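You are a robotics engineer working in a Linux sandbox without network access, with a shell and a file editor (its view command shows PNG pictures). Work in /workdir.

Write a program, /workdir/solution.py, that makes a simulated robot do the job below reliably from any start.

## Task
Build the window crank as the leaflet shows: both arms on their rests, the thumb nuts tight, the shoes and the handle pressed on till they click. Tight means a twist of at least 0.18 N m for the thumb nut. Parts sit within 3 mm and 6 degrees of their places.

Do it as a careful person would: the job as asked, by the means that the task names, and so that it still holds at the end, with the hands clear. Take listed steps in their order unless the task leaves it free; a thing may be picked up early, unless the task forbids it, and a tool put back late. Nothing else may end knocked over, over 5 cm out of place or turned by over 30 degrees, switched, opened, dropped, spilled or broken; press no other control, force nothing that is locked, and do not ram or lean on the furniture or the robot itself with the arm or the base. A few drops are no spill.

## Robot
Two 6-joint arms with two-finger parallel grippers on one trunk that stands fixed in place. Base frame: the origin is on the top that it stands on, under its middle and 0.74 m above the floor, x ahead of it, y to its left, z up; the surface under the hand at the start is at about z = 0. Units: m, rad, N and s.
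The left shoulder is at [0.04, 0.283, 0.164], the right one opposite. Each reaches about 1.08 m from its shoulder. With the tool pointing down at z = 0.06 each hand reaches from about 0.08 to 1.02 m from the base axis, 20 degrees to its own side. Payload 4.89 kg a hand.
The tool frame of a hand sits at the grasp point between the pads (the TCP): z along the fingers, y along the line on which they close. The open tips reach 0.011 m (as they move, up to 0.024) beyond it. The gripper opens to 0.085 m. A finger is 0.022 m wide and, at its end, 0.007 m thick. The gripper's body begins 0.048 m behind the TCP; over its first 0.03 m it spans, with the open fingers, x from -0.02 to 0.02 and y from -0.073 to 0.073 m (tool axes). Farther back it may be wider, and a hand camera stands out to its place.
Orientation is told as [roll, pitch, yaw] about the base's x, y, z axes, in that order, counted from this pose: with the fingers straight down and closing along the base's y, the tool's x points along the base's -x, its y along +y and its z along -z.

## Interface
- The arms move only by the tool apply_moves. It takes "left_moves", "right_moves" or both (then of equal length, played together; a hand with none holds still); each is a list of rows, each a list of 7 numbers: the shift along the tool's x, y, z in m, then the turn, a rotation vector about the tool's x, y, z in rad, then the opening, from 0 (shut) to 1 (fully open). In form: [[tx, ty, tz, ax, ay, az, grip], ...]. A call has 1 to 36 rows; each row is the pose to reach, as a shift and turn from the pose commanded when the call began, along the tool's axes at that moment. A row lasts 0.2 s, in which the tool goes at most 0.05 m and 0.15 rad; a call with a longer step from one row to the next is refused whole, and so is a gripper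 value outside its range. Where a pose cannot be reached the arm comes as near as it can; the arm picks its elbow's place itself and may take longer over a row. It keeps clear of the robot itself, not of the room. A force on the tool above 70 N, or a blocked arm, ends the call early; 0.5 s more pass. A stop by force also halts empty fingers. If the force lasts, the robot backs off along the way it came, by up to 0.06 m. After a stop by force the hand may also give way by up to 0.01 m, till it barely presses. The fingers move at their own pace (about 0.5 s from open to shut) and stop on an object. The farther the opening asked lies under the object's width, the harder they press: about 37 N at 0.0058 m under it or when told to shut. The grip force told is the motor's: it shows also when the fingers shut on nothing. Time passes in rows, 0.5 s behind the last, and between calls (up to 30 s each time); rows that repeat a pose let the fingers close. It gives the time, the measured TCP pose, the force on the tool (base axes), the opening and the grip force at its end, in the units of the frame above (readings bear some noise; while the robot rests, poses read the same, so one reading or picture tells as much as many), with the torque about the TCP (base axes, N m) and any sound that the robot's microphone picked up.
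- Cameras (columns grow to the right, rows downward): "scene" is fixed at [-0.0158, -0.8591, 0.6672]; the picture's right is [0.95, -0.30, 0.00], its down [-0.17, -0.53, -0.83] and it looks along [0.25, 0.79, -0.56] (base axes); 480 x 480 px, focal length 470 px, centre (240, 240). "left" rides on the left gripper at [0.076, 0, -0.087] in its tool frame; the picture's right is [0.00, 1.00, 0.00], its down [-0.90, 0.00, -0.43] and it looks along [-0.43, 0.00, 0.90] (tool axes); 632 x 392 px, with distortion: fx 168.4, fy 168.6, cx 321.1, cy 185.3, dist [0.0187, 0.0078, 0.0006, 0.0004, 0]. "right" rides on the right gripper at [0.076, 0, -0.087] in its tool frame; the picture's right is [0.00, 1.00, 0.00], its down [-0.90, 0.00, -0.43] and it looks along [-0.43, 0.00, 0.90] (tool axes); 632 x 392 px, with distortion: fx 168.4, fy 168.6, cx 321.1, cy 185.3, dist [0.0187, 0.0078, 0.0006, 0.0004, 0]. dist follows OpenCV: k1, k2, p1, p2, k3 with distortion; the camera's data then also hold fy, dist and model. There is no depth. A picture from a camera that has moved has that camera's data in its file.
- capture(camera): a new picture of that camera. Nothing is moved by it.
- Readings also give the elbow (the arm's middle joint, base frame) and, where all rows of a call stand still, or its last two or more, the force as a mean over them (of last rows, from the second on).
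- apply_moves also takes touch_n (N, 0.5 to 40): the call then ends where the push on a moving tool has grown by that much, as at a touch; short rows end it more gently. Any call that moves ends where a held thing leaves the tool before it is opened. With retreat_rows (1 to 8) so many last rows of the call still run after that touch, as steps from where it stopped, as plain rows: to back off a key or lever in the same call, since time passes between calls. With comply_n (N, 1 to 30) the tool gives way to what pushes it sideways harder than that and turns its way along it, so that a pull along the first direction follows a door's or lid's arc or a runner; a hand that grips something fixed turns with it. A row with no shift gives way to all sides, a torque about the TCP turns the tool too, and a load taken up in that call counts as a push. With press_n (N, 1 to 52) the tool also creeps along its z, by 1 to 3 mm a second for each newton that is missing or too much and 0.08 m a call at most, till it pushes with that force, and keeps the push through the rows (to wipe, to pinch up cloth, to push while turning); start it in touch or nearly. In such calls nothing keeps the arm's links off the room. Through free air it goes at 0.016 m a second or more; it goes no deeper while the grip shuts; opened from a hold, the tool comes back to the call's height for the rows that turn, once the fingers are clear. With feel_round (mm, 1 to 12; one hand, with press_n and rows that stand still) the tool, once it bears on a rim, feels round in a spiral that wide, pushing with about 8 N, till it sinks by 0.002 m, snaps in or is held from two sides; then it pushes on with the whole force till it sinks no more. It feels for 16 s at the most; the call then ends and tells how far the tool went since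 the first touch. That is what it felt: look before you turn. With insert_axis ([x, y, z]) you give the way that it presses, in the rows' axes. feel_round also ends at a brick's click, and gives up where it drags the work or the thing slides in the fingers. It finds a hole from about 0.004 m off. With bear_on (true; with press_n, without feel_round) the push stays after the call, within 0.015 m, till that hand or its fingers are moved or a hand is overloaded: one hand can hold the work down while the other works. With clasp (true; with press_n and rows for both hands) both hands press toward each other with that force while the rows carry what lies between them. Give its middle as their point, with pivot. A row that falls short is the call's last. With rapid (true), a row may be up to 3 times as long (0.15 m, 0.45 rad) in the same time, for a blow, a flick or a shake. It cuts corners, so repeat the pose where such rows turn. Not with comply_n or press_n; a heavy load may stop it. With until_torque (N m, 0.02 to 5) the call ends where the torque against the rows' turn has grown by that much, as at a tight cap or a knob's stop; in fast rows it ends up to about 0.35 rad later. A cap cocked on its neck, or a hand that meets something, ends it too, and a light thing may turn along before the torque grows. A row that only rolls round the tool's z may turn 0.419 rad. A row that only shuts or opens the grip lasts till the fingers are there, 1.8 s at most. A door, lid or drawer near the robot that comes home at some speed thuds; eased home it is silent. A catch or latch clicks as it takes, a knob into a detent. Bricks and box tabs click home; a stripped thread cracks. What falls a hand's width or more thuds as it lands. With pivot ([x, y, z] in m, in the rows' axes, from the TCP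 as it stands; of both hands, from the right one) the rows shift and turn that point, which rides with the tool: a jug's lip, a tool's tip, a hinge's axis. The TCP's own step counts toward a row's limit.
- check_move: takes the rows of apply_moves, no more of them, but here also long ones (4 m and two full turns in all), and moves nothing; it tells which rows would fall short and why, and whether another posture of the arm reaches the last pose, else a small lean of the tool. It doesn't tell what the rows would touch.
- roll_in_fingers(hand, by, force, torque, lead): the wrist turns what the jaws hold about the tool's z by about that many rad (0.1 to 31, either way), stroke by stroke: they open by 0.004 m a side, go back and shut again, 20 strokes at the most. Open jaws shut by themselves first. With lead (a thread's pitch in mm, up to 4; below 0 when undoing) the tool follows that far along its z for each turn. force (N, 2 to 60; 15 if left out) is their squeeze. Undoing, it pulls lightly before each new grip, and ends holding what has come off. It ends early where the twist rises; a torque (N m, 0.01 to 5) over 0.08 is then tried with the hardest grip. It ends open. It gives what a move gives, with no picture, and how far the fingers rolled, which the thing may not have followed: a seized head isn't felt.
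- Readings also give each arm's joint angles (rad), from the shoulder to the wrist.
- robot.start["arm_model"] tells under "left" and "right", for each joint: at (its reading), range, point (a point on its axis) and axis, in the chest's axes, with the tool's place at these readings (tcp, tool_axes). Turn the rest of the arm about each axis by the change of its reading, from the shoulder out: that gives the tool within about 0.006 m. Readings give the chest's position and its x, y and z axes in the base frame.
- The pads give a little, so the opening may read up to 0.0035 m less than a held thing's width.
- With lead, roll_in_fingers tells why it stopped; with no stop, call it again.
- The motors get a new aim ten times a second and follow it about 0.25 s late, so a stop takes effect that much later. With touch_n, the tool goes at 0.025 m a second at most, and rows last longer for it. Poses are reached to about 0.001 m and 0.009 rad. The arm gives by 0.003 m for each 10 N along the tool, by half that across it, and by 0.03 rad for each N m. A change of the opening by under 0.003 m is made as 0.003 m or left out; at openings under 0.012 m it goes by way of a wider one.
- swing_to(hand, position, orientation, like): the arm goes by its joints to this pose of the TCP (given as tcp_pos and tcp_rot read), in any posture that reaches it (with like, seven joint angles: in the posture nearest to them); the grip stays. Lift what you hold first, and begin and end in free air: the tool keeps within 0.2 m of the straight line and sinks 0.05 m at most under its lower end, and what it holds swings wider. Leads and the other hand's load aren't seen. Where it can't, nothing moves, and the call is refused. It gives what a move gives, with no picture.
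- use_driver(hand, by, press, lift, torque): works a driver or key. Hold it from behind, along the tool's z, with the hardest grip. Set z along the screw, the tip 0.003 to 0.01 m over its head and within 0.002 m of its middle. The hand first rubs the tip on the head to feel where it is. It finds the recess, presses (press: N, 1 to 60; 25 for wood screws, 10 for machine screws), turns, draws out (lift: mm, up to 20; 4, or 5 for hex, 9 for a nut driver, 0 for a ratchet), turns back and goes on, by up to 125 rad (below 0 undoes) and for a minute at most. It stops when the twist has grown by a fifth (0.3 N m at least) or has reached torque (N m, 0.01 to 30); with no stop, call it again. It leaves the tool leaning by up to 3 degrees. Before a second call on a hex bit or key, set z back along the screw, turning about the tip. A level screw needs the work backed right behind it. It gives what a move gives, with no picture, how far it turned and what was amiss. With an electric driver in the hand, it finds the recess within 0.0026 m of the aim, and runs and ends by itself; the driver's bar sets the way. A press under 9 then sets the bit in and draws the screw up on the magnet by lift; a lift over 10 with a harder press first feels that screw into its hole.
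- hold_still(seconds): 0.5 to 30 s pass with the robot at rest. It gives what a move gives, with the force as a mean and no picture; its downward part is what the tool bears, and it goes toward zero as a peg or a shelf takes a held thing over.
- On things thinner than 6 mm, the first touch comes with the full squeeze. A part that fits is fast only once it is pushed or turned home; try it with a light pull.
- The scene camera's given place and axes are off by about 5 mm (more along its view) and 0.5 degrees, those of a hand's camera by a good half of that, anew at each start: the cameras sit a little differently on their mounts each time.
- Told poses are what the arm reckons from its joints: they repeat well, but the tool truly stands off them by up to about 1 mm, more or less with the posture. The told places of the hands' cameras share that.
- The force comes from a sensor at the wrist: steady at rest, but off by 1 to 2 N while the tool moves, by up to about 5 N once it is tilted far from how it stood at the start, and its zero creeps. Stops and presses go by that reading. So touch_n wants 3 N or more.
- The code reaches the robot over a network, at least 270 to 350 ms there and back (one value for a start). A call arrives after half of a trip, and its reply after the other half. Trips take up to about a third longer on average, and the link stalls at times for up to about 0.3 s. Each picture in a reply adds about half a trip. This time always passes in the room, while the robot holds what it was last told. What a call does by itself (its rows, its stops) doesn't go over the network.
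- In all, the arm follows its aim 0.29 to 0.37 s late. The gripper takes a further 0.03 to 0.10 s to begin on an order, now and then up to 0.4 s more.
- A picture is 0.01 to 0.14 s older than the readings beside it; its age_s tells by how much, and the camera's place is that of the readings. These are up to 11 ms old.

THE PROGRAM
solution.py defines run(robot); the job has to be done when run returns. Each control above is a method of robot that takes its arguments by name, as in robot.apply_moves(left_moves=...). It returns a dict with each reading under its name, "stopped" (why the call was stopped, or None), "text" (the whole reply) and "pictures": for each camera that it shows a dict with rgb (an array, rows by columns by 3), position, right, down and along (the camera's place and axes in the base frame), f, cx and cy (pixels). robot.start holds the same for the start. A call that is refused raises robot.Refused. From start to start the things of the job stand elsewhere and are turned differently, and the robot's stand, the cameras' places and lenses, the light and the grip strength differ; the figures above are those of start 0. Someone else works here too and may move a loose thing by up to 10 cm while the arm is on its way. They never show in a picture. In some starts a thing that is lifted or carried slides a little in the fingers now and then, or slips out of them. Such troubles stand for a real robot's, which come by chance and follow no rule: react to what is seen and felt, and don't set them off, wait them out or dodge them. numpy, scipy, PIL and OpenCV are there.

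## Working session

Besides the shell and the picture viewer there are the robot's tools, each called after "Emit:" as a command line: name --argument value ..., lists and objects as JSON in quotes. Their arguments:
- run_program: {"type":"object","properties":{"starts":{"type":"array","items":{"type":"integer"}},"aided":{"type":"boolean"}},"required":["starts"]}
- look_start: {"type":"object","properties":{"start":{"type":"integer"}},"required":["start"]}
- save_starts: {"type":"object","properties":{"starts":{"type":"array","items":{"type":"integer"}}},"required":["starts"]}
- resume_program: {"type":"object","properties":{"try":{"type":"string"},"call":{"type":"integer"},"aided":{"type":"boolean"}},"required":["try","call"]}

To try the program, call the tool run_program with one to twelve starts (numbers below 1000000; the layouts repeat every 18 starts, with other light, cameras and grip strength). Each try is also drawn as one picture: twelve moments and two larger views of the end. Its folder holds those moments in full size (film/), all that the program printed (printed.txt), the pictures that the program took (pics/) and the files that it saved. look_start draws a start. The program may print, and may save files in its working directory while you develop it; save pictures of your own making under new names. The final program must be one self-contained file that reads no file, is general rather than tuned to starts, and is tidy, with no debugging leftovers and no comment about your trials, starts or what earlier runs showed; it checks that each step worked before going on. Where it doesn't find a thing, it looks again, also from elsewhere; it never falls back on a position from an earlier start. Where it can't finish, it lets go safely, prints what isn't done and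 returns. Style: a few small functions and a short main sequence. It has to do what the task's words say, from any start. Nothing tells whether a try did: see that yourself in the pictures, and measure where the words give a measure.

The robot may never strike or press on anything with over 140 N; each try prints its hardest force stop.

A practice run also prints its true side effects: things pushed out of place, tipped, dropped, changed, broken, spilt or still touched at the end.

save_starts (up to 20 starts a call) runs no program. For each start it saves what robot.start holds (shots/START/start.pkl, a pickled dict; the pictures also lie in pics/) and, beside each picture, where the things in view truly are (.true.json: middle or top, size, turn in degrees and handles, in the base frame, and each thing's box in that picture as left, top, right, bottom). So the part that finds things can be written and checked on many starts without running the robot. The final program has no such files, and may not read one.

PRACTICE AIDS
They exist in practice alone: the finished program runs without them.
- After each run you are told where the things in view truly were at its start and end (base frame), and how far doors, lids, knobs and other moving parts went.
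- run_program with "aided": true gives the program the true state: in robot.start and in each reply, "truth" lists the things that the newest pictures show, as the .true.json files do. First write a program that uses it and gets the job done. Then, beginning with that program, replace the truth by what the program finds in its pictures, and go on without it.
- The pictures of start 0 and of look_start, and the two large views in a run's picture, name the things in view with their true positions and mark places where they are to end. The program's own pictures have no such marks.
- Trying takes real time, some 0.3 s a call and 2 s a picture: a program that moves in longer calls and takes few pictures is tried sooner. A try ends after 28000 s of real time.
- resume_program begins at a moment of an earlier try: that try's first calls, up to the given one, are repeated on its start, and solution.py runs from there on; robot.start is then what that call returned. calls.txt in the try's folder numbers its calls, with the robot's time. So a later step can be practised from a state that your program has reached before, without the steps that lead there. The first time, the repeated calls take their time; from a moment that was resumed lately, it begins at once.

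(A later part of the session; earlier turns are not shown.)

```bash
cd /workdir; md5sum solution.py; cat src/*.py | md5sum; ls runs | tail -15; ls runs/063_start190; cat runs/063_start190/printed.txt
```

```text
8256293ddffe7ed26073f9fe68b2e990  solution.py
8256293ddffe7ed26073f9fe68b2e990  -
062_start181
062_start182
062_start183
063_start184
063_start185
063_start186
063_start187
063_start188
063_start189
063_start190
063_start191
063_start192
063_start193
063_start194
063_start195
calls.txt
film
film.png
pics
printed.txt
solution.py
Trouble: the nut slipped out of the fingers
Trouble: the nut lies where no hand can take it
Trouble: the nut lies where no hand can take it
Trouble: the nut lies where no hand can take it
Trouble: the nut lies where no hand can take it
Trouble: the nut lies where no hand can take it
Trouble: the nut lies where no hand can take it
Trouble: the nut lies where no hand can take it
Trouble: the fingers did not close on the nut
Trouble: there is no clear way for the right hand
Trouble: the nut slipped out of the fingers
Not done: second thumb nut on, first thumb nut tight, second thumb nut tight, first shoe, second shoe, handle, last check of the arms
```

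View /workdir/runs/063_start190/film.png

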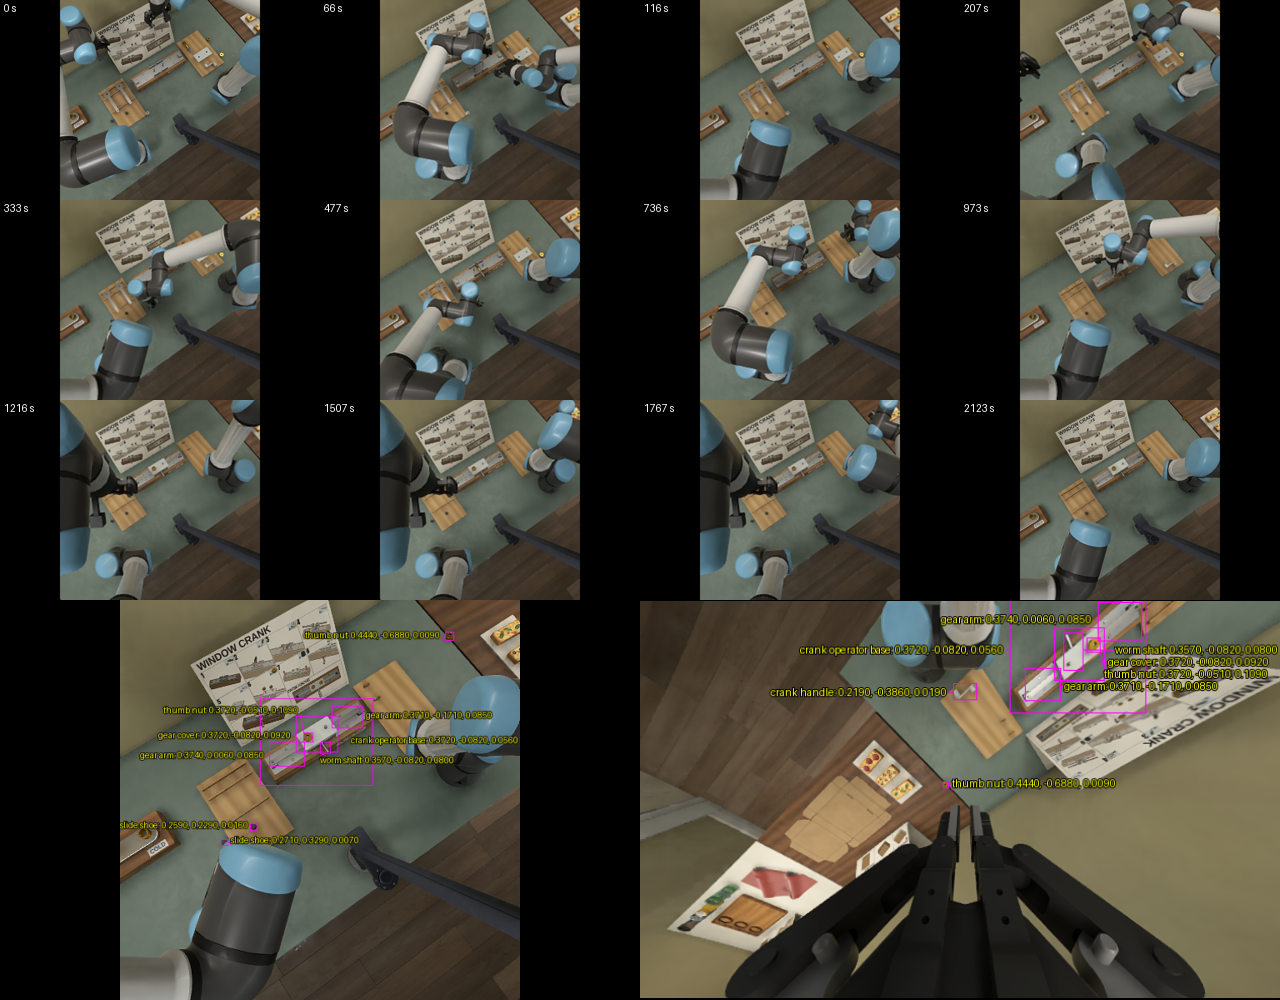

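View /workdir/runs/063_start186/film.png

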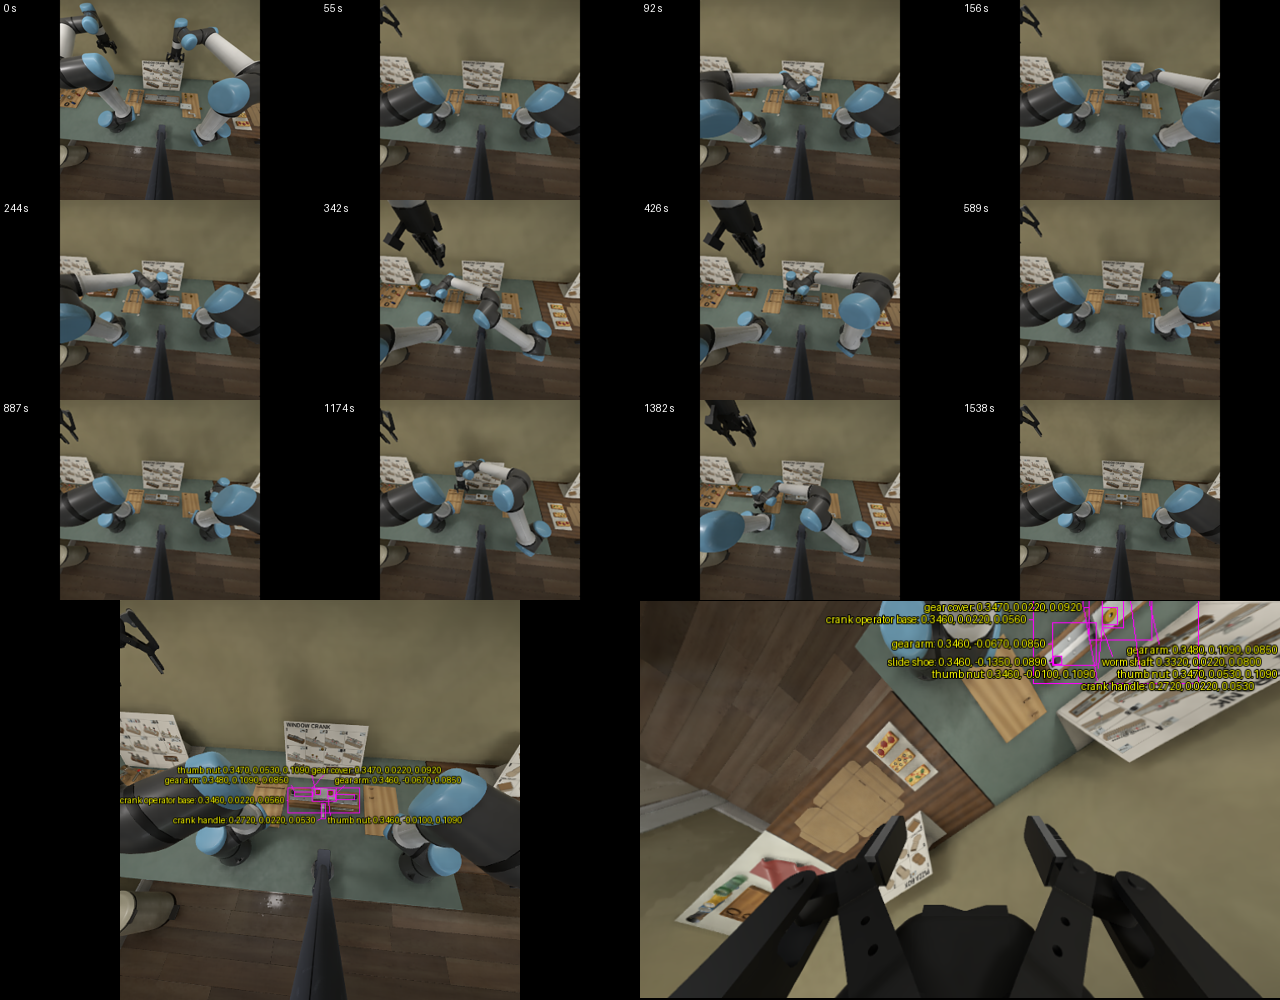

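View /workdir/runs/063_start188/film.png

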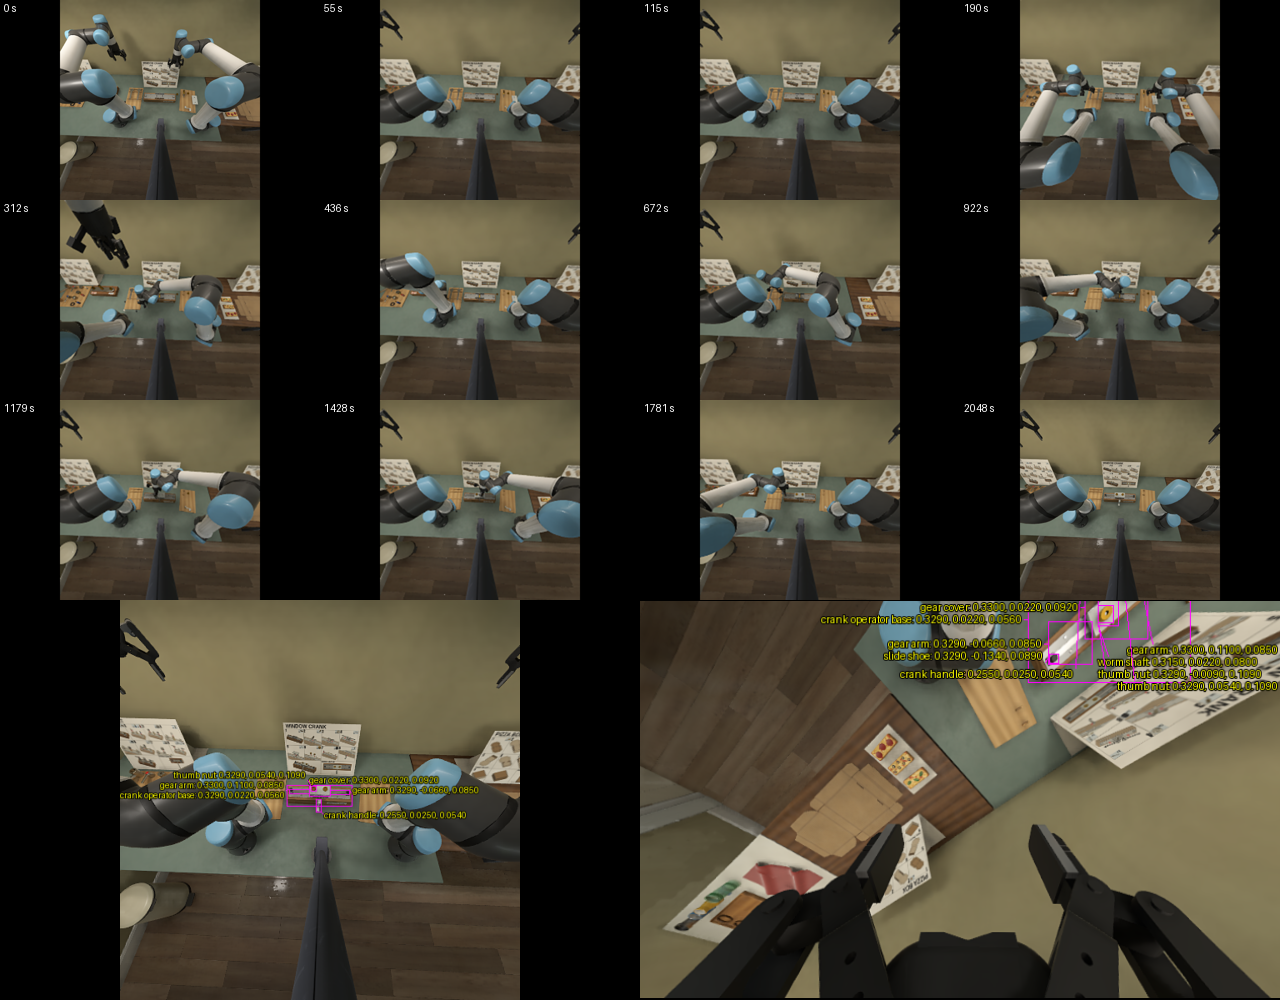

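```bash
cd /workdir; wc -l runs/063_start190/calls.txt; ls runs/063_start190/pics | grep png | wc -l; awk 'NR>150' runs/063_start190/calls.txt | cut -c1-150 | head -330
```

```text
799 runs/063_start190/calls.txt
201
151 361.8 s check_move
152 365.1 s apply_moves
153 365.5 s capture
154 367.1 s apply_moves
155 368.2 s apply_moves
156 369.4 s apply_moves
157 370.6 s apply_moves
158 371.8 s apply_moves
159 375.3 s apply_moves
160 378.9 s apply_moves
161 380.3 s apply_moves
162 381.9 s apply_moves
163 382.2 s capture
164 383.1 s check_move
165 386.3 s apply_moves
166 386.7 s check_move
167 391.9 s apply_moves
168 393.5 s apply_moves
169 393.9 s capture
170 394.8 s check_move
171 403.0 s apply_moves
172 404.3 s apply_moves
173 404.7 s capture
174 407.3 s check_move
175 414.7 s apply_moves
176 415.0 s capture
177 420.9 s apply_moves
178 421.3 s check_move
179 428.1 s apply_moves
180 428.5 s capture
181 429.9 s apply_moves
182 432.3 s apply_moves
183 433.6 s apply_moves
184 434.0 s capture
185 435.8 s apply_moves
186 436.2 s check_move
187 441.1 s apply_moves
188 444.4 s apply_moves
189 445.7 s apply_moves
190 447.1 s apply_moves
191 447.6 s check_move
192 450.5 s apply_moves
193 452.1 s apply_moves
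194 452.5 s capture
195 453.3 s check_move
196 458.4 s apply_moves
197 458.8 s capture
198 462.9 s apply_moves
199 463.4 s check_move
200 471.6 s apply_moves
201 472.0 s check_move
202 476.8 s apply_moves
203 477.1 s capture
204 478.5 s apply_moves
205 480.9 s apply_moves
206 482.2 s apply_moves
207 482.6 s capture
208 484.4 s apply_moves
209 484.8 s check_move
210 488.4 s apply_moves
211 488.9 s capture
212 490.4 s apply_moves
213 491.6 s apply_moves
214 492.8 s apply_moves
215 494.0 s apply_moves
216 495.1 s apply_moves
217 498.9 s apply_moves
218 502.3 s apply_moves
219 503.7 s apply_moves
220 505.3 s apply_moves
221 505.6 s capture
222 506.5 s check_move
223 510.3 s apply_moves
224 512.0 s apply_moves
225 512.4 s capture
226 513.3 s check_move
227 519.1 s apply_moves
228 519.4 s capture
229 523.9 s apply_moves
230 524.3 s check_move
231 527.3 s apply_moves
232 527.6 s capture
233 529.0 s apply_moves
234 531.4 s apply_moves
235 532.8 s apply_moves
236 533.1 s capture
237 534.9 s apply_moves
238 535.3 s check_move
239 543.5 s apply_moves
240 545.3 s apply_moves
241 545.6 s capture
242 547.7 s apply_moves
243 548.9 s apply_moves
244 550.0 s apply_moves
245 551.2 s apply_moves
246 552.4 s apply_moves
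247 556.0 s apply_moves
248 560.4 s apply_moves
249 561.8 s apply_moves
250 563.6 s apply_moves
251 563.9 s capture
252 564.6 s check_move
253 568.8 s apply_moves
254 570.4 s apply_moves
255 570.7 s capture
256 571.6 s check_move
257 577.4 s apply_moves
258 577.7 s capture
259 579.0 s check_move
260 583.3 s apply_moves
261 583.7 s capture
262 587.8 s apply_moves
263 588.3 s check_move
264 593.9 s apply_moves
265 594.5 s check_move
266 602.7 s apply_moves
267 604.0 s apply_moves
268 604.4 s capture
269 605.8 s apply_moves
270 608.1 s apply_moves
271 609.5 s apply_moves
272 609.9 s capture
273 611.6 s apply_moves
274 612.0 s check_move
275 620.2 s apply_moves
276 622.0 s apply_moves
277 622.4 s capture
278 624.4 s apply_moves
279 625.5 s apply_moves
280 626.7 s apply_moves
281 627.9 s apply_moves
282 629.0 s apply_moves
283 632.8 s apply_moves
284 636.9 s apply_moves
285 638.3 s apply_moves
286 639.9 s apply_moves
287 640.2 s capture
288 640.9 s check_move
289 644.9 s apply_moves
290 646.5 s apply_moves
291 646.8 s capture
292 647.7 s check_move
293 652.5 s apply_moves
294 652.8 s capture
295 656.8 s apply_moves
296 657.4 s check_move
297 662.2 s apply_moves
298 662.7 s check_move
299 671.8 s apply_moves
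300 675.2 s apply_moves
301 675.6 s capture
302 677.0 s apply_moves
303 679.4 s apply_moves
304 681.3 s apply_moves
305 681.7 s capture
306 683.7 s apply_moves
307 684.1 s check_move
308 688.1 s apply_moves
309 688.4 s capture
310 690.8 s apply_moves
311 692.0 s apply_moves
312 693.2 s apply_moves
313 694.3 s apply_moves
314 695.5 s apply_moves
315 699.3 s apply_moves
316 702.9 s apply_moves
317 705.1 s apply_moves
318 706.7 s apply_moves
319 707.0 s capture
320 707.7 s check_move
321 712.9 s apply_moves
322 713.2 s capture
323 714.0 s check_move
324 719.2 s apply_moves
325 719.5 s capture
326 723.6 s apply_moves
327 724.0 s check_move
328 730.6 s apply_moves
329 731.1 s capture
330 732.5 s apply_moves
331 734.8 s apply_moves
332 736.2 s apply_moves
333 736.6 s capture
334 738.5 s apply_moves
335 739.9 s apply_moves
336 741.5 s apply_moves
337 741.9 s check_move
338 744.3 s apply_moves
339 745.7 s apply_moves
340 746.0 s capture
341 748.0 s check_move
342 753.6 s apply_moves
343 754.0 s capture
344 757.0 s check_move
345 759.6 s apply_moves
346 761.2 s apply_moves
347 761.5 s capture
348 762.2 s check_move
349 768.1 s apply_moves
350 768.5 s capture
351 769.2 s check_move
352 775.5 s apply_moves
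353 775.9 s check_move
354 778.9 s apply_moves
355 779.2 s capture
356 788.1 s check_move
357 792.7 s apply_moves
358 793.0 s capture
359 793.9 s check_move
360 799.1 s apply_moves
361 799.4 s capture
362 800.3 s check_move
363 804.6 s apply_moves
364 805.0 s capture
365 805.8 s check_move
366 810.8 s apply_moves
367 811.1 s capture
368 817.0 s apply_moves
369 818.0 s check_move
370 824.1 s apply_moves
371 824.9 s check_move
372 833.1 s apply_moves
373 836.0 s apply_moves
374 836.4 s capture
375 837.8 s apply_moves
376 840.1 s apply_moves
377 841.5 s apply_moves
378 841.9 s capture
379 843.7 s apply_moves
380 844.1 s check_move
381 848.1 s apply_moves
382 851.1 s apply_moves
383 852.5 s apply_moves
384 854.1 s apply_moves
385 854.6 s check_move
386 858.0 s apply_moves
387 859.5 s apply_moves
388 859.9 s capture
389 860.7 s check_move
390 865.9 s apply_moves
391 866.2 s capture
392 871.2 s apply_moves
393 871.7 s check_move
394 879.9 s apply_moves
395 881.7 s apply_moves
396 882.1 s check_move
397 887.1 s apply_moves
398 887.5 s capture
399 888.8 s apply_moves
400 891.2 s apply_moves
401 892.6 s apply_moves
402 893.0 s capture
403 894.8 s apply_moves
404 895.2 s check_move
405 898.6 s apply_moves
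406 898.9 s capture
407 900.6 s apply_moves
408 901.8 s apply_moves
409 902.9 s apply_moves
410 904.1 s apply_moves
411 905.3 s apply_moves
412 909.0 s apply_moves
413 972.9 s roll_in_fingers
414 1033.8 s roll_in_fingers
415 1066.7 s roll_in_fingers
416 1068.1 s apply_moves
417 1069.8 s apply_moves
418 1070.2 s capture
419 1074.2 s check_move
420 1077.8 s apply_moves
421 1079.1 s apply_moves
422 1079.5 s capture
423 1080.5 s check_move
424 1083.2 s apply_moves
425 1083.6 s capture
426 1084.5 s check_move
427 1087.9 s apply_moves
428 1088.2 s capture
429 1089.2 s check_move
430 1092.4 s apply_moves
431 1092.7 s capture
432 1093.7 s check_move
433 1099.1 s apply_moves
434 1099.4 s capture
435 1100.4 s check_move
436 1103.6 s apply_moves
437 1104.0 s check_move
438 1109.4 s apply_moves
439 1109.7 s capture
440 1110.8 s check_move
441 1117.2 s apply_moves
442 1117.5 s capture
443 1118.4 s check_move
444 1120.8 s apply_moves
445 1121.1 s capture
446 1121.8 s check_move
447 1127.3 s apply_moves
448 1127.7 s capture
449 1128.3 s check_move
450 1131.5 s apply_moves
451 1131.8 s capture
452 1141.2 s check_move
453 1148.8 s apply_moves
454 1149.1 s capture
455 1149.9 s check_move
456 1157.5 s apply_moves
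457 1157.8 s capture
458 1158.5 s check_move
459 1162.0 s apply_moves
460 1162.4 s capture
461 1174.9 s check_move
462 1181.0 s apply_moves
463 1181.4 s capture
464 1182.3 s check_move
465 1189.1 s apply_moves
466 1189.5 s capture
467 1190.3 s check_move
468 1193.9 s apply_moves
469 1194.3 s capture
470 1197.2 s check_move
471 1200.1 s apply_moves
472 1200.5 s capture
473 1216.3 s check_move
474 1221.1 s apply_moves
475 1221.5 s capture
476 1223.5 s check_move
477 1229.0 s apply_moves
478 1229.4 s capture
479 1233.0 s check_move
480 1238.1 s apply_moves
```

```bash
cd /workdir; for s in 186 188; do ls runs/063_start$s/pics | grep png | tail -14 | tr '\n' ' '; echo; done; ls runs/063_start190/pics | grep png | tr '\n' ' '
```

```text
544_right.png 548_right.png 557_right.png 561_right.png 576_right.png 579_right.png 582_right.png 589_left.png 593_left.png 597_left.png 613_left.png 616_left.png 619_left.png 622_left.png 
786_left.png 790_left.png 799_left.png 803_left.png 818_left.png 823_left.png 826_left.png 832_left.png 836_left.png 841_left.png 860_left.png 863_left.png 866_left.png 869_left.png 
000_left.png 000_right.png 000_scene.png 008_left.png 012_left.png 015_left.png 021_right.png 025_right.png 028_right.png 035_right.png 040_left.png 044_left.png 050_left.png 055_left.png 062_right.png 066_right.png 070_right.png 074_right.png 078_right.png 084_right.png 088_right.png 091_right.png 095_right.png 098_right.png 102_right.png 107_right.png 114_left.png 119_left.png 123_left.png 134_left.png 139_left.png 142_left.png 146_left.png 153_right.png 157_right.png 168_right.png 171_right.png 176_right.png 180_right.png 184_right.png 195_right.png 201_right.png 206_right.png 209_right.png 214_right.png 218_right.png 229_right.png 232_right.png 239_left.png 243_left.png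 247_left.png 258_left.png 262_left.png 265_left.png 269_left.png 274_left.png 279_left.png 290_left.png 294_left.png 297_left.png 300_left.png 308_right.png 312_right.png 317_right.png 328_right.png 332_right.png 335_right.png 343_left.png 347_left.png 351_left.png 362_left.png 365_right.png 368_right.png 372_right.png 377_right.png 384_left.png 387_left.png 391_right.png 394_right.png 400_right.png 403_right.png 406_right.png 409_right.png 412_right.png 420_left.png 424_left.png 434_left.png 438_left.png 445_right.png 449_right.png 453_right.png 468_right.png 472_right.png 475_right.png 478_right.png 482_right.png 485_right.png 490_right.png 493_right.png 496_right.png 499_right.png 502_right.png 506_right.png 509_right.png 512_right.png 515_right.png 518_right.png 521_right.png 524_right.png 528_right.png 531_right.png 534_right.png 537_right.png 540_right.png 543_right.png 546_right.png 550_right.png 553_right.png 556_right.png 559_right.png 562_right.png 565_right.png 569_right.png 572_right.png 575_right.png 578_right.png 581_right.png 584_right.png 587_right.png 590_right.png 593_right.png 597_right.png 600_right.png 603_right.png 606_right.png 609_right.png 612_right.png 616_right.png 619_right.png 622_right.png 625_right.png 628_right.png 631_right.png 634_right.png 637_right.png 640_right.png 643_right.png 646_right.png 650_right.png 653_right.png 656_right.png 659_right.png 662_right.png 665_right.png 668_right.png 671_right.png 674_right.png 677_right.png 680_right.png 683_right.png 687_right.png 690_right.png 693_right.png 696_right.png 699_right.png 702_right.png 705_right.png 708_right.png 711_right.png 714_right.png 718_right.png 721_right.png 724_right.png 727_right.png 731_right.png 741_left.png 744_left.png 748_right.png 751_right.png 754_right.png 771_left.png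 774_left.png 778_right.png 781_right.png 784_right.png 795_right.png 798_right.png 802_right.png 805_right.png 808_right.png 811_right.png 814_right.png 817_right.png 820_right.png 824_right.png 828_right.png 838_right.png 842_right.png 845_right.png 849_right.png 853_right.png 
```

```bash
cd /workdir; wc -l src/*; cat src/70_cell.py src/75_scout.py
```

```text
    87 src/10_geometry.py
   114 src/20_shape.py
   117 src/30_parts.py
   178 src/40_view.py
   123 src/45_find.py
   126 src/47_stray.py
    90 src/50_arm.py
   162 src/60_hand.py
   218 src/70_cell.py
   263 src/75_scout.py
   310 src/80_handling.py
   372 src/90_job.py
  2160 total
# ---------------------------------------------------------------- the workplace and ways through it

# Distances that an arm keeps from the robot itself. The robot's own guard has nothing against the first.
BERTHS = np.arange(38, 12, -4) * MM
PLAY = 9 * MM  # how much wider than a part the fingers open
SKIES = (0.08, 0.15, 0.19)  # heights of travel; a part is carried at the lowest that is clear
CEILING = 0.96  # a lamp hangs over the bench
MAST = np.r_[balls_along([0, 0, 0.03], [0, 0, 0.08], 0.06, 2), balls_along([0.04, 0, 0.09], [-0.08, 0, 0.09], 0.035, 4),
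             balls_along([-0.01, 0, 0.1], [-0.2, 0, 1.0], 0.04, 16)]


def ground_index(points):
    cells = np.round((points[..., :2] - GROUND[0, 0, :2]) / PITCH).astype(int)
    return tuple(np.clip(cells, 0, np.array(GROUND.shape[:2]) - 1).T)


def way_out(T):
    """The tool lifted off a pose, with half of its lean, and then drawn back."""
    return [shift(0.03 * unit(Z - T[:3, 2])) @ T @ shift(0, 0, -back) for back in (0, 0.05)]


class Cell:
    """The robot's hands and what is known of the bench. Whatever else stands on it counts as clutter."""

    def __init__(self, robot):
        self.hands = [Hand(robot, side) for side in ("left", "right")]
        self.things = [Thing("foot", shift(carry(hand.arm.mirror, hand.arm.root) * [1, 1, 0])) for hand in self.hands]
        self.base = None
        self.wall = 0.63  # how far ahead the bench ends
        self.clutter_top, self.clutter_gaps = 0.0, np.ones(GROUND.shape[:2])
        self.placing = None  # the part that is being built in, and its seat
        self.berth, self.play = BERTHS[0], PLAY
        self.barred = []  # what has proved impossible: a hand, its pose and the other arm's angles
        self.dice = np.random.default_rng(0)

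    def other(self, hand):
        return self.hands[hand is self.hands[0]]

    def all(self, kind):
        return [thing for thing in self.things if thing.kind == kind]

    def besides(self, *things):
        return [thing for thing in self.things if thing not in things]

    def heard_click(self):
        """Whether there has been a click since the last part was fetched."""
        return any("snap" in hand.heard for hand in self.hands)

    def room(self, balls, but=()):
        """How far the balls keep from the table, the wall, the lamp, the clutter and the known things."""
        centres, radii = balls[:, :3], balls[:, 3]
        clutter = np.hypot(self.clutter_gaps[ground_index(centres)], np.maximum(centres[:, 2] - self.clutter_top, 0))
        gaps = np.min([clutter, centres[:, 2], CEILING - centres[:, 2], self.wall - centres[:, 0]], axis=0)
        least = (gaps - radii).min()
        for thing in self.besides(*but, *(hand.load for hand in self.hands)):
            near = np.linalg.norm(centres - thing.pose[:3, 3], axis=1) - radii < thing.shape.size + least
            if least > 0 and near.any():
                least = min(least, (thing.shape.clearance(thing.pose, centres[near]) - radii[near]).min())
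        return least

    def clear(self, hand, angles, others, margin, gaps=None, but=()):
        """Whether the arm at these angles is clear of the room, of itself and of the other arm in one of its postures.
        The fingers are taken with the given gaps, or else as they are now and with their load."""
        if angles is None:
            return False
        T, root, forearm, front = hand.arm.chain(angles)
        points = [finger_points(gap) for gap in gaps or [hand.opening]]
        if hand.load and not gaps:
            points.append(carry(hand.hold, hand.load.shape.skin))
        fingers = np.pad(carry(T, np.concatenate(points)), ((0, 0), (0, 1)))
        if self.room(fingers, but) < margin or self.room(np.r_[forearm, front], but) < 6 * MM:
            return False
        fingers = fingers[::5]
        tool, moving = np.r_[front[-10:], fingers], np.r_[root[9:], forearm, front, fingers]
        own = min(ball_gap(root, np.r_[front, tool]), ball_gap(MAST, moving) + 0.022)
        if own < self.berth or ball_gap(forearm, tool) < 0.02:
            return False
        barred = [q for who, pose, q in self.barred if who is hand and steps_needed([pose, T], 0.02) < 1]
        return any(ball_gap(moving, np.concatenate(self.other(hand).arm.chain(q)[1:])) > self.berth
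                   and all(np.abs(q - bar).max() > 0.1 for bar in barred) for q in others)

    def reaches(self, hand, poses, margin, **how):
        """Whether the hand can take these poses, and rise from the last, once the other arm has made room."""
        return all(self.clear(hand, hand.arm.solve(T), PARKS, margin, **how) for T in [*poses, *way_out(poses[-1])])

    def bar(self, hand, T):
        """Keeps the hand from this pose for the rest of the step."""
        self.barred += [(hand, T, park) for park in PARKS]

    def rise(self, hand, T, sky, others):
        """Rows from T straight up to the travelling height, as far as they are clear, with a pause at the top."""
        lift = max(sky - T[2, 3], min(0.035, SKIES[-1] - T[2, 3]))
        rows = straight(T, shift(lift * Z) @ T, 0.02) if lift > 0.005 else []
        rows = list(itertools.takewhile(lambda T: self.clear(hand, hand.arm.solve(T), others, 0.1 * MM), rows))
        return rows + rows[-1:]

    def sweep(self, hand, stations, sky, others):
        """Rows that go by the joints through the stations, high except near both ends. None if they are not clear."""
        ends = [hand.arm.chain(q)[0][:3, 3] for q in (stations[0], stations[-1])]
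        rows = []
        for a, b in zip(stations, stations[1:]):
            count = int(10 * steps_needed([hand.arm.chain(q)[0] for q in np.linspace(a, b, 11)], 0.042)) + 1
            for q in np.linspace(a, b, count + 1)[1:]:
                rows.append(hand.arm.chain(q)[0])
                x, y, z = rows[-1][:3, 3]
                floor = min([sky] + [end[2] + 0.4 * np.hypot(x - end[0], y - end[1]) for end in ends]) - 0.015
                margin = np.interp(min(np.linalg.norm(rows[-1][:3, 3] - end) for end in ends), (0.01, 0.05), (4, 15))
                if z < floor or not self.clear(hand, q, others, margin * MM):
                    return None
            rows.append(rows[-1])
        return rows

    def route(self, hand, goal, others, then):
        """Rows to the goal: up, across and down, with detours where needed. None if no clear way is found, or if the
        robot would be in its own way at the poses to follow."""
        here, there = hand.arm.solve(hand.aim), hand.arm.solve(goal)
        if not (self.clear(hand, there, others, MM)
                and all(self.clear(hand, hand.arm.solve(T), others, -np.inf) for T in then)):
            return None
        for sky in SKIES[int(not hand.load and distance(hand.aim, goal) > 0.12):]:
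            up, down = self.rise(hand, hand.aim, sky, others), self.rise(hand, goal, sky, others)
            start = hand.arm.solve(up[-1]) if up else hand.angles if here is None else here
            end = hand.arm.solve(down[-1]) if down else there
            for attempt in range(160 if sky == SKIES[-1] else 1):
                detour = [self.waypoint(hand, start + share * (end - start), attempt % 2)
                          for share in np.sort(self.dice.random(min(2, -(-attempt // 50))))]
                rows = all(q is not None for q in detour) and self.sweep(hand, [start, *detour, end], sky, others)
                if rows:
                    return up + rows + down[-3::-1] + [goal]
        return None

    def waypoint(self, hand, angles, by_joints):
        """Joint angles some way off the given ones, by chance."""
        if by_joints:
            return hand.arm.solve(hand.arm.chain(angles + self.dice.normal(0, 0.3, 6))[0])
        return hand.arm.solve(shift(self.dice.normal([0.02, 0, 0.06], [0.07, 0.09, 0.06])) @ hand.arm.chain(angles)[0])

    def drive(self, hand, rows):
        stopped = hand.follow(rows)
        if stopped:
            self.bar(hand, rows[-1])
            raise Trouble(f"the {hand.side} hand was stopped on its way: {stopped}")

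    def go(self, hand, goal, then=()):
        """Goes to the goal by a clear way that the robot's own guard allows, too. Returns whether there was one."""
        for _ in range(4):
            rows = self.route(hand, goal, [self.other(hand).angles], then)
            if not rows:
                break
            objection = hand.objection([*rows, *then])
            if objection is None:
                self.drive(hand, rows)
                return True
            self.barred.append((hand, objection, self.other(hand).angles))
        return False

    def park(self, hand, parks=PARKS):
        return any(self.go(hand, hand.arm.chain(park)[0]) for park in parks)

    def travel(self, hand, goal, then=()):
        """Takes the hand to the goal, after the other arm has made room for it and for the poses to follow."""
        for last in (False, True):
            if self.go(hand, goal, then) or any(
                    self.route(hand, goal, [park], then) and self.park(self.other(hand), [park])
                    and self.go(hand, goal, then) for park in PARKS):
                return
            if last or not self.park(hand):
                self.bar(hand, goal)
                raise NoWay(f"there is no clear way for the {hand.side} hand")

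    def robot_balls(self, hand):
        """Balls that fill what the hand's camera may see of the robot, apart from its own gripper."""
        balls = [*hand.arm.chain(hand.angles)[1:3], *self.other(hand).arm.chain(self.other(hand).angles)[1:], MAST]
        return np.concatenate(balls) + [0, 0, 0, 0.012]

    def look(self, hand):
        return View(hand.call("capture", camera=hand.side)["pictures"][hand.side], hand, self.robot_balls(hand))

    def viewpoints(self, point, reach, hands, unlike, facing):
        """Hands and tool poses that show the point from about this far, best first: from another side than the
        given views, or in the given direction."""
        options = []
        for hand, yaw, lean, further in itertools.product(
                hands, np.arange(0, 360, 20), (0, -20, 20, -40), (0, 0.04, 0.1, 0.18)):
            T = turn(yaw * DEG * Z) @ turn(lean * DEG * Y) @ DOWN
            sight = T[:3, :3] @ unit([-np.interp(reach, (0.15, 0.2), (0.4, 0.15)), 0, 1])
            T = shift(point - (reach + further) * sight) @ T @ shift(-MOUNT[:3, 3])
            angles = hand.arm.solve(T)
            if angles is not None:
                cost = 12 * sum(max(0, 0.65 - angle_between(sight, point - view.eye)) for view in unlike)
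                cost += 6 * angle_between(sight, facing) if facing is not None else abs(lean) / 25
                options.append((cost + 25 * further + 0.15 * np.abs(angles - hand.angles).sum(), hand, T))
        for _, hand, T in sorted(options, key=lambda option: option[0]):
            if self.reaches(hand, [T], 12 * MM, gaps=[FULL]) and self.in_sight(point, carry(T, MOUNT[:3, 3])):
                yield hand, T

    def in_sight(self, point, eye):
        tall = self.all("base") + self.all("leaflet") + self.all("foot")
        above = point[None] + unit(eye - point) * 0.015
        return not any(thing.shape.hides(thing.pose, above, eye).any() for thing in tall)

    def look_at(self, point, reach, hands=None, unlike=(), facing=None):
        hands = [hand for hand in hands or self.hands if not hand.load]
        for hand, T in itertools.islice(self.viewpoints(point, reach, hands, unlike, facing), 0, 15, 3):
            with contextlib.suppress(NoWay):
                self.travel(hand, T)
                if hand.gap < FULL:
                    hand.set_gap(FULL)
                return self.look(hand)
        raise NoWay(f"no hand can look at {np.round(point, 3)}")

    def move_base(self, T):
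        self.base.pose = T
        for thing in self.things:
            if thing.seat is not None:
                thing.pose = T @ thing.seat


# ---------------------------------------------------------------- getting to know the bench

LIKENESS = {"base": 0.3, "leaflet": 0.3, "board": 0.3, "cover": 0.55, "arm": 0.55, "worm": 0.5, "handle": 0.65,
            "nut": 0.4, "bushing": 0.45, "shoe": 0.42}


def survey(cell, hand, side):
    """Pictures of one side of the bench from above the leaflet's height."""
    views, x = [], cell.dice.uniform(0.33, 0.38)
    for y in (0.1, 0.38, 0.66):
        with contextlib.suppress(NoWay):
            cell.travel(hand, upright([x, side * y, 0.33]) @ turn(12 * DEG * Y))
            views.append(cell.look(hand))
    cell.park(hand)
    if not views:
        raise NoWay(f"the {hand.side} hand cannot look over the bench")
    hand.table_hue = table_hue(views, GROUND[:270:3, ::3].reshape(-1, 3))
    return views


def best_sighting(cell, kind, views, radius, centre=None, but=()):
    """The best likeness of the kind in the views, near the given centre or else below each camera, with its pose."""
    known, open_ground = cell.besides(*but), cell.clutter_gaps > 0.01
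    found = [sighting(kind, view, known, view.eye if centre is None else centre, radius, open_ground) for view in views]
    return max(found, key=lambda pair: pair[0])


def fit_sliding(shape, poses, views, along, across=0):
    """The best fit from the poses, slid by up to so many mm along and across a long thing."""
    slides = list(itertools.product(range(-along, along + 1, 8), range(-across, across + 1, 12)))
    poses = [T @ shift(x * MM, y * MM, 0) for T in poses for x, y in slides]
    for reaches, kept in (((4,), 12), ((4, 3, 2), 1)):
        poses = [fit(shape, T, views, (6, 8, 0.1, 0.1, 0.1, 3), reaches) for T in poses]
        poses = sorted(poses, key=lambda T: -evidence(shape, T, views))[:kept]
    return poses[0]


def find_fixture(cell, kind, views, radius, centre=None):
    """Adds the base, a board or the leaflet. Little of the leaflet shows, so all sightings of it are tried."""
    sighted = sorted((best_sighting(cell, kind, [view], radius, centre) for view in views), key=lambda pair: -pair[0])
    rivals, across, sureness = (len(views), 12, 0.32) if kind == "leaflet" else (1, 0, 0.15)
    poses = [T for score, T in sighted[:rivals] if score > LIKENESS[kind]]
    views = [view.among(cell.things) for view in views]
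    T = fit_sliding(SHAPES[kind], poses, views, 72, across) if poses else None
    if T is None or support(SHAPES[kind], T, views).mean() < sureness:
        raise Trouble(f"the {kind} was not found")
    cell.things.append(Thing(kind, T))
    return cell.things[-1]


def map_clutter(cell, views):
    """Marks as clutter each wide patch that no view shows as bare table and no known thing accounts for."""
    bare = np.zeros(GROUND.shape[:2], bool)
    for view in views:
        maps, seen = top_view(view, GROUND, ())
        bare |= seen & (maps["table"] > 0.5)
    points = GROUND[~bare]
    bare[~bare] = np.min([thing.shape.clearance(thing.pose, points) for thing in cell.things], axis=0) < 0.02
    disc = cv2.getStructuringElement(cv2.MORPH_ELLIPSE, (31, 31))
    clutter = cv2.morphologyEx((~bare).astype(np.uint8), cv2.MORPH_OPEN, disc)
    cell.clutter_top, cell.clutter_gaps = 0.145, PITCH * cv2.distanceTransform(1 - clutter, cv2.DIST_L2, 5)


def fit_with_camera(shape, start, views):
    """The shape's pose as the views show it, once the mount of their camera has been corrected to suit them."""
    hand, found = views[0].hand, []
    for x, y in itertools.product((0, -4 * MM, 4 * MM), repeat=2):
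        hand.mount = MOUNT @ shift(x, y, 0)
        T = fit_sliding(shape, [start], views, 24)
        T = fit(shape, T, views, (5, 5, 0.5, 0.1, 0.1, 2), (6, 5, 4, 3, 2, 1.5, 1.5), calibrate=True)
        found.append((evidence(shape, T, views), T, hand.mount))
    _, T, hand.mount = max(found, key=lambda result: result[0])
    return T


def calibrate(cell, hand):
    """Corrects the hand's camera from four views of the base, and notes where this hand sees the base."""
    base, views = cell.base, []
    for reach in (0.18, 0.15, 0.15, 0.15):
        views.append(cell.look_at(carry(base.pose, 0.1 * Z), reach, [hand], views).among(cell.besides(base)))
    T = fit_with_camera(base.shape, base.pose, views)
    if support(base.shape, T, views).mean() < 0.35:
        raise Trouble("the base does not look as it should")
    if hand is cell.hands[0]:
        cell.move_base(T)
    hand.skew = inv(base.pose) @ T


def shows_label(view, T):
    """Whether the view shows the base, taken at about this pose, paler at the label's place than above and below it."""
    T = fit(SHAPES["base"], T, [view], (4, 4, 2, 0.1, 0.1, 1), (5, 3, 2, 1.5))
    points = carry(T, MM * np.array([(x, -45.3, z) for z in range(9, 60, 3) for x in range(55, 150, 4)]))
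    redness = np.median(sample(hues(view.picture["rgb"])[1], view.project(points.reshape(17, -1, 3))), axis=1)
    return view.sees(points).mean() > 0.6 and (np.minimum(redness[:-10], redness[10:]) - redness[5:-5]).max() > 0.07


def face_crank_side(cell):
    """Turns the base's frame so that the side with the label is at -y."""
    sides = sorted((cell.base.pose, cell.base.pose @ turn(np.pi * Z)), key=lambda T: -T[0, 1])
    for (reach, slant), T in itertools.product(((0.22, 0), (0.15, 0.6), (0.15, -0.6)), sides):
        with contextlib.suppress(NoWay):
            view = cell.look_at(carry(T, [0.1, -0.045, 0.033]), reach, facing=T[:3, :3] @ [slant, 1, -0.9])
            if shows_label(view.among(cell.besides(cell.base)), T):
                return cell.move_base(T)
    raise Trouble("the crank side's label was not found")


def notice(cell, views, radius=0.22):
    """Adds the parts that are still missing from the stock and show in the views."""
    for kind, count in STOCK.items():
        while len(cell.all(kind)) < count:
            score, T = best_sighting(cell, kind, views, radius)
            if score < LIKENESS[kind]:
                break
            cell.things.append(Thing(kind, T))


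def take_stock(cell, board):
    """Looks over a parts board and around it, and tells from the parts on it where its rails or cradles are."""
    views = [cell.look_at(carry(board.pose, [0, y, 0.01]), 0.27, facing=0.1 * X - Z) for y in (-0.07, 0.07)]
    board.pose = fit(board.shape, board.pose, [view.among(cell.things) for view in views], (4, 4, 0.1, 0.1, 0.1, 2))
    notice(cell, views)
    for kind, name in (("worm", "worm board"), ("arm", "gear board")):
        for x, y, _ in (carry(inv(board.pose), part.middle) for part in cell.all(kind)):
            if abs(x) < 0.09 and abs(y) < 0.145:
                board.shape, board.pose = SHAPES[name], board.pose @ turn(np.pi * (y < 0) * Z)


def get_to_know(cell):
    for hand in cell.hands:  # above the leaflet, then away from the wall
        hand.glide(shift(0, 0, max(0.0, 0.36 - hand.pose[2, 3])) @ hand.aim)
        hand.glide(shift(min(0.0, cell.wall - 0.12 - hand.pose[0, 3]), 0, 0) @ hand.aim)
    views = survey(cell, cell.hands[0], 1) + survey(cell, cell.hands[1], -1)
    cell.things, cell.clutter_gaps = cell.all("foot"), np.ones(GROUND.shape[:2])
    cell.base = find_fixture(cell, "base", views, 0.36)
    for kind, offset, radius in (("leaflet", 0.2 * X, 0.35), ("board", 0.31 * Y, 0.18), ("board", -0.31 * Y, 0.18)):
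        find_fixture(cell, kind, views, radius, cell.base.pose[:3, 3] + offset)
    leaflet = cell.all("leaflet")[0]
    cell.wall = leaflet.pose[0, 3] + 0.16
    map_clutter(cell, views)
    face_crank_side(cell)
    for hand in cell.hands:
        calibrate(cell, hand)
    views = [view.among(cell.besides(leaflet)) for view in views]
    leaflet.pose = fit_sliding(leaflet.shape, [leaflet.pose], views, 8, 12)
    for board in cell.all("board"):
        take_stock(cell, board)
    for kind, count in STOCK.items():
        near = np.mean([part.middle for part in cell.all(kind)] or [cell.base.middle], axis=0)
        search(cell, near, lambda: len(cell.all(kind)) == count, tries=4)


def find_base_again(cell):
    """Looks whether the base has been pushed, and follows it."""
    base, views, built = cell.base, [], [thing for thing in cell.things if thing.seat is not None]
    for _ in range(3):
        views.append(cell.look_at(base.middle, 0.25, [view.hand for view in views[:1]], views))
        skew, sighted = views[0].hand.skew, best_sighting(cell, "base", views, 0.15, base.middle, [base, *built])[1]
        starts = [base.pose @ skew, *(sighted @ turn(a * Z) for a in (0, np.pi) if sighted is not None)]
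        starts = [T for T in starts if T[:3, 0] @ base.pose[:3, 0] > 0]
        T = fit_sliding(base.shape, starts, [view.among(cell.besides(base, *built)) for view in views], 24, 12)
        cell.move_base(T @ inv(skew))
        seen = [view.among(cell.besides(base)) for view in views]
        T = fit(base.shape, T, seen, (2, 2, 0.3, 0.05, 0.05, 1), (2, 1.5))
        if len(views) > 1 and support(base.shape, T, seen).mean() > 0.35:
            return cell.move_base(T @ inv(skew))
        cell.move_base(starts[0] @ inv(skew))
    raise Trouble("the base was not found again")


def loose(cell, kind):
    return [part for part in cell.all(kind) if part.seat is None]


def search(cell, around, found, tries=99):
    """Looks for missing parts until found() holds, first around the given point, then all over the job's place."""
    spots = [np.array([x, cell.base.pose[1, 3] + y, 0]) for x in (0.16, 0.42) for y in (-0.45, -0.22, 0, 0.22, 0.45)]
    spots = [around * [1, 1, 0], *sorted(spots, key=lambda spot: np.linalg.norm(spot - around))]
    for facing, spot in itertools.islice(itertools.product((-Z, -0.5 * X - Z), spots), tries):
        if not found():
            with contextlib.suppress(NoWay):
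                notice(cell, [cell.look_at(spot, 0.28, facing=facing)])
    return found()


def close_reach(part):
    """The distance from which a camera shows the part best."""
    return 0.125 + min(part.shape.size, 0.07)


def inspect(cell, part):
    """Measures a loose part from close by, following it if it has been moved. Returns whether it was there."""
    kind, looks, views, sighted = part.kind, [], [], []
    for _ in range(7):
        try:
            looks.append(cell.look_at(part.middle, close_reach(part), [view.hand for view in views[:1]], looks,
                                      -Z if len(looks) > len(views) else None))
        except NoWay:
            break
        found = (best_sighting(cell, kind, looks[-1:], radius, part.middle, [part]) for radius in (0.03, 0.15))
        T = next((T for score, T in found if score > LIKENESS[kind]), None)
        if T is not None and np.linalg.norm(carry(T, middle_of(kind)) - part.middle) > 0.03:
            part.pose, looks, views, sighted = T, [], [], []
        elif T is not None:
            views.append(looks[-1].among(cell.besides(part)))
            sighted.append(T)
            if len(views) > 1:
                part.pose, part.fallen = measure(kind, views, sighted), False
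                plain = abs(part.pose[2, 2]) > np.cos(1 * DEG) and support(part.shape, part.pose, views).mean() > 0.4
                if plain or len(views) > 2:
                    break
        elif len(looks) > 2 * len(views) + 1:
            break
    return len(views) > 1


def hunt(cell, part):
    """Looks for a part that may lie anyhow, on the work or beside it: from afar, then from close by.
    Returns whether it was there."""
    views, centre = [], part.middle * [1, 1, 0] + 0.09 * Z
    for reach, radius, least in ((0.22, 0.16, 0.9), (close_reach(part), 0.05, 1.25)):
        for k in range(3):
            with contextlib.suppress(NoWay):
                views.append(cell.look_at(centre, reach, [view.hand for view in views[:1]], views[len(views) - k:]))
        if not views:
            return False
        score, T = stray_pose(part.kind, views, cell.besides(part), centre, radius, cell.clutter_gaps > 0.01, cell.dice)
        if score < least:
            return False
        part.pose = T
        centre = part.middle
    return True


def tilt_of(part):
    """How far a part is from right side up. The handle may lie on either side."""
    tilt = angle_between(part.pose[:3, 2], Z)
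    return min(tilt, np.pi - tilt) if part.kind == "handle" else tilt


def lies_plainly(part):
    return lowest(part.shape, part.pose) < 0.03 and (part.kind in ROUND or tilt_of(part) < 12 * DEG)


def locate(cell, kind, near):
    """The loose part of the kind that lies nearest to the point, freshly measured."""
    guessed = False
    for _ in range(5):
        if not loose(cell, kind):
            if guessed:
                break
            guessed = not search(cell, near, lambda: loose(cell, kind))
            if guessed:
                cell.things.append(Thing(kind, cell.base.pose @ shift(cell.dice.uniform(-0.15, 0.15), 0, 0)))
            for part in loose(cell, kind):
                part.fallen = True
        part = min(loose(cell, kind), key=lambda part: np.linalg.norm(part.middle - near))
        hunted = part.fallen and hunt(cell, part)
        if hunted and not lies_plainly(part) or inspect(cell, part) or hunted:
            return part
        cell.things.remove(part)
        near = part.middle
    raise Trouble(f"no loose {kind} was found")
```

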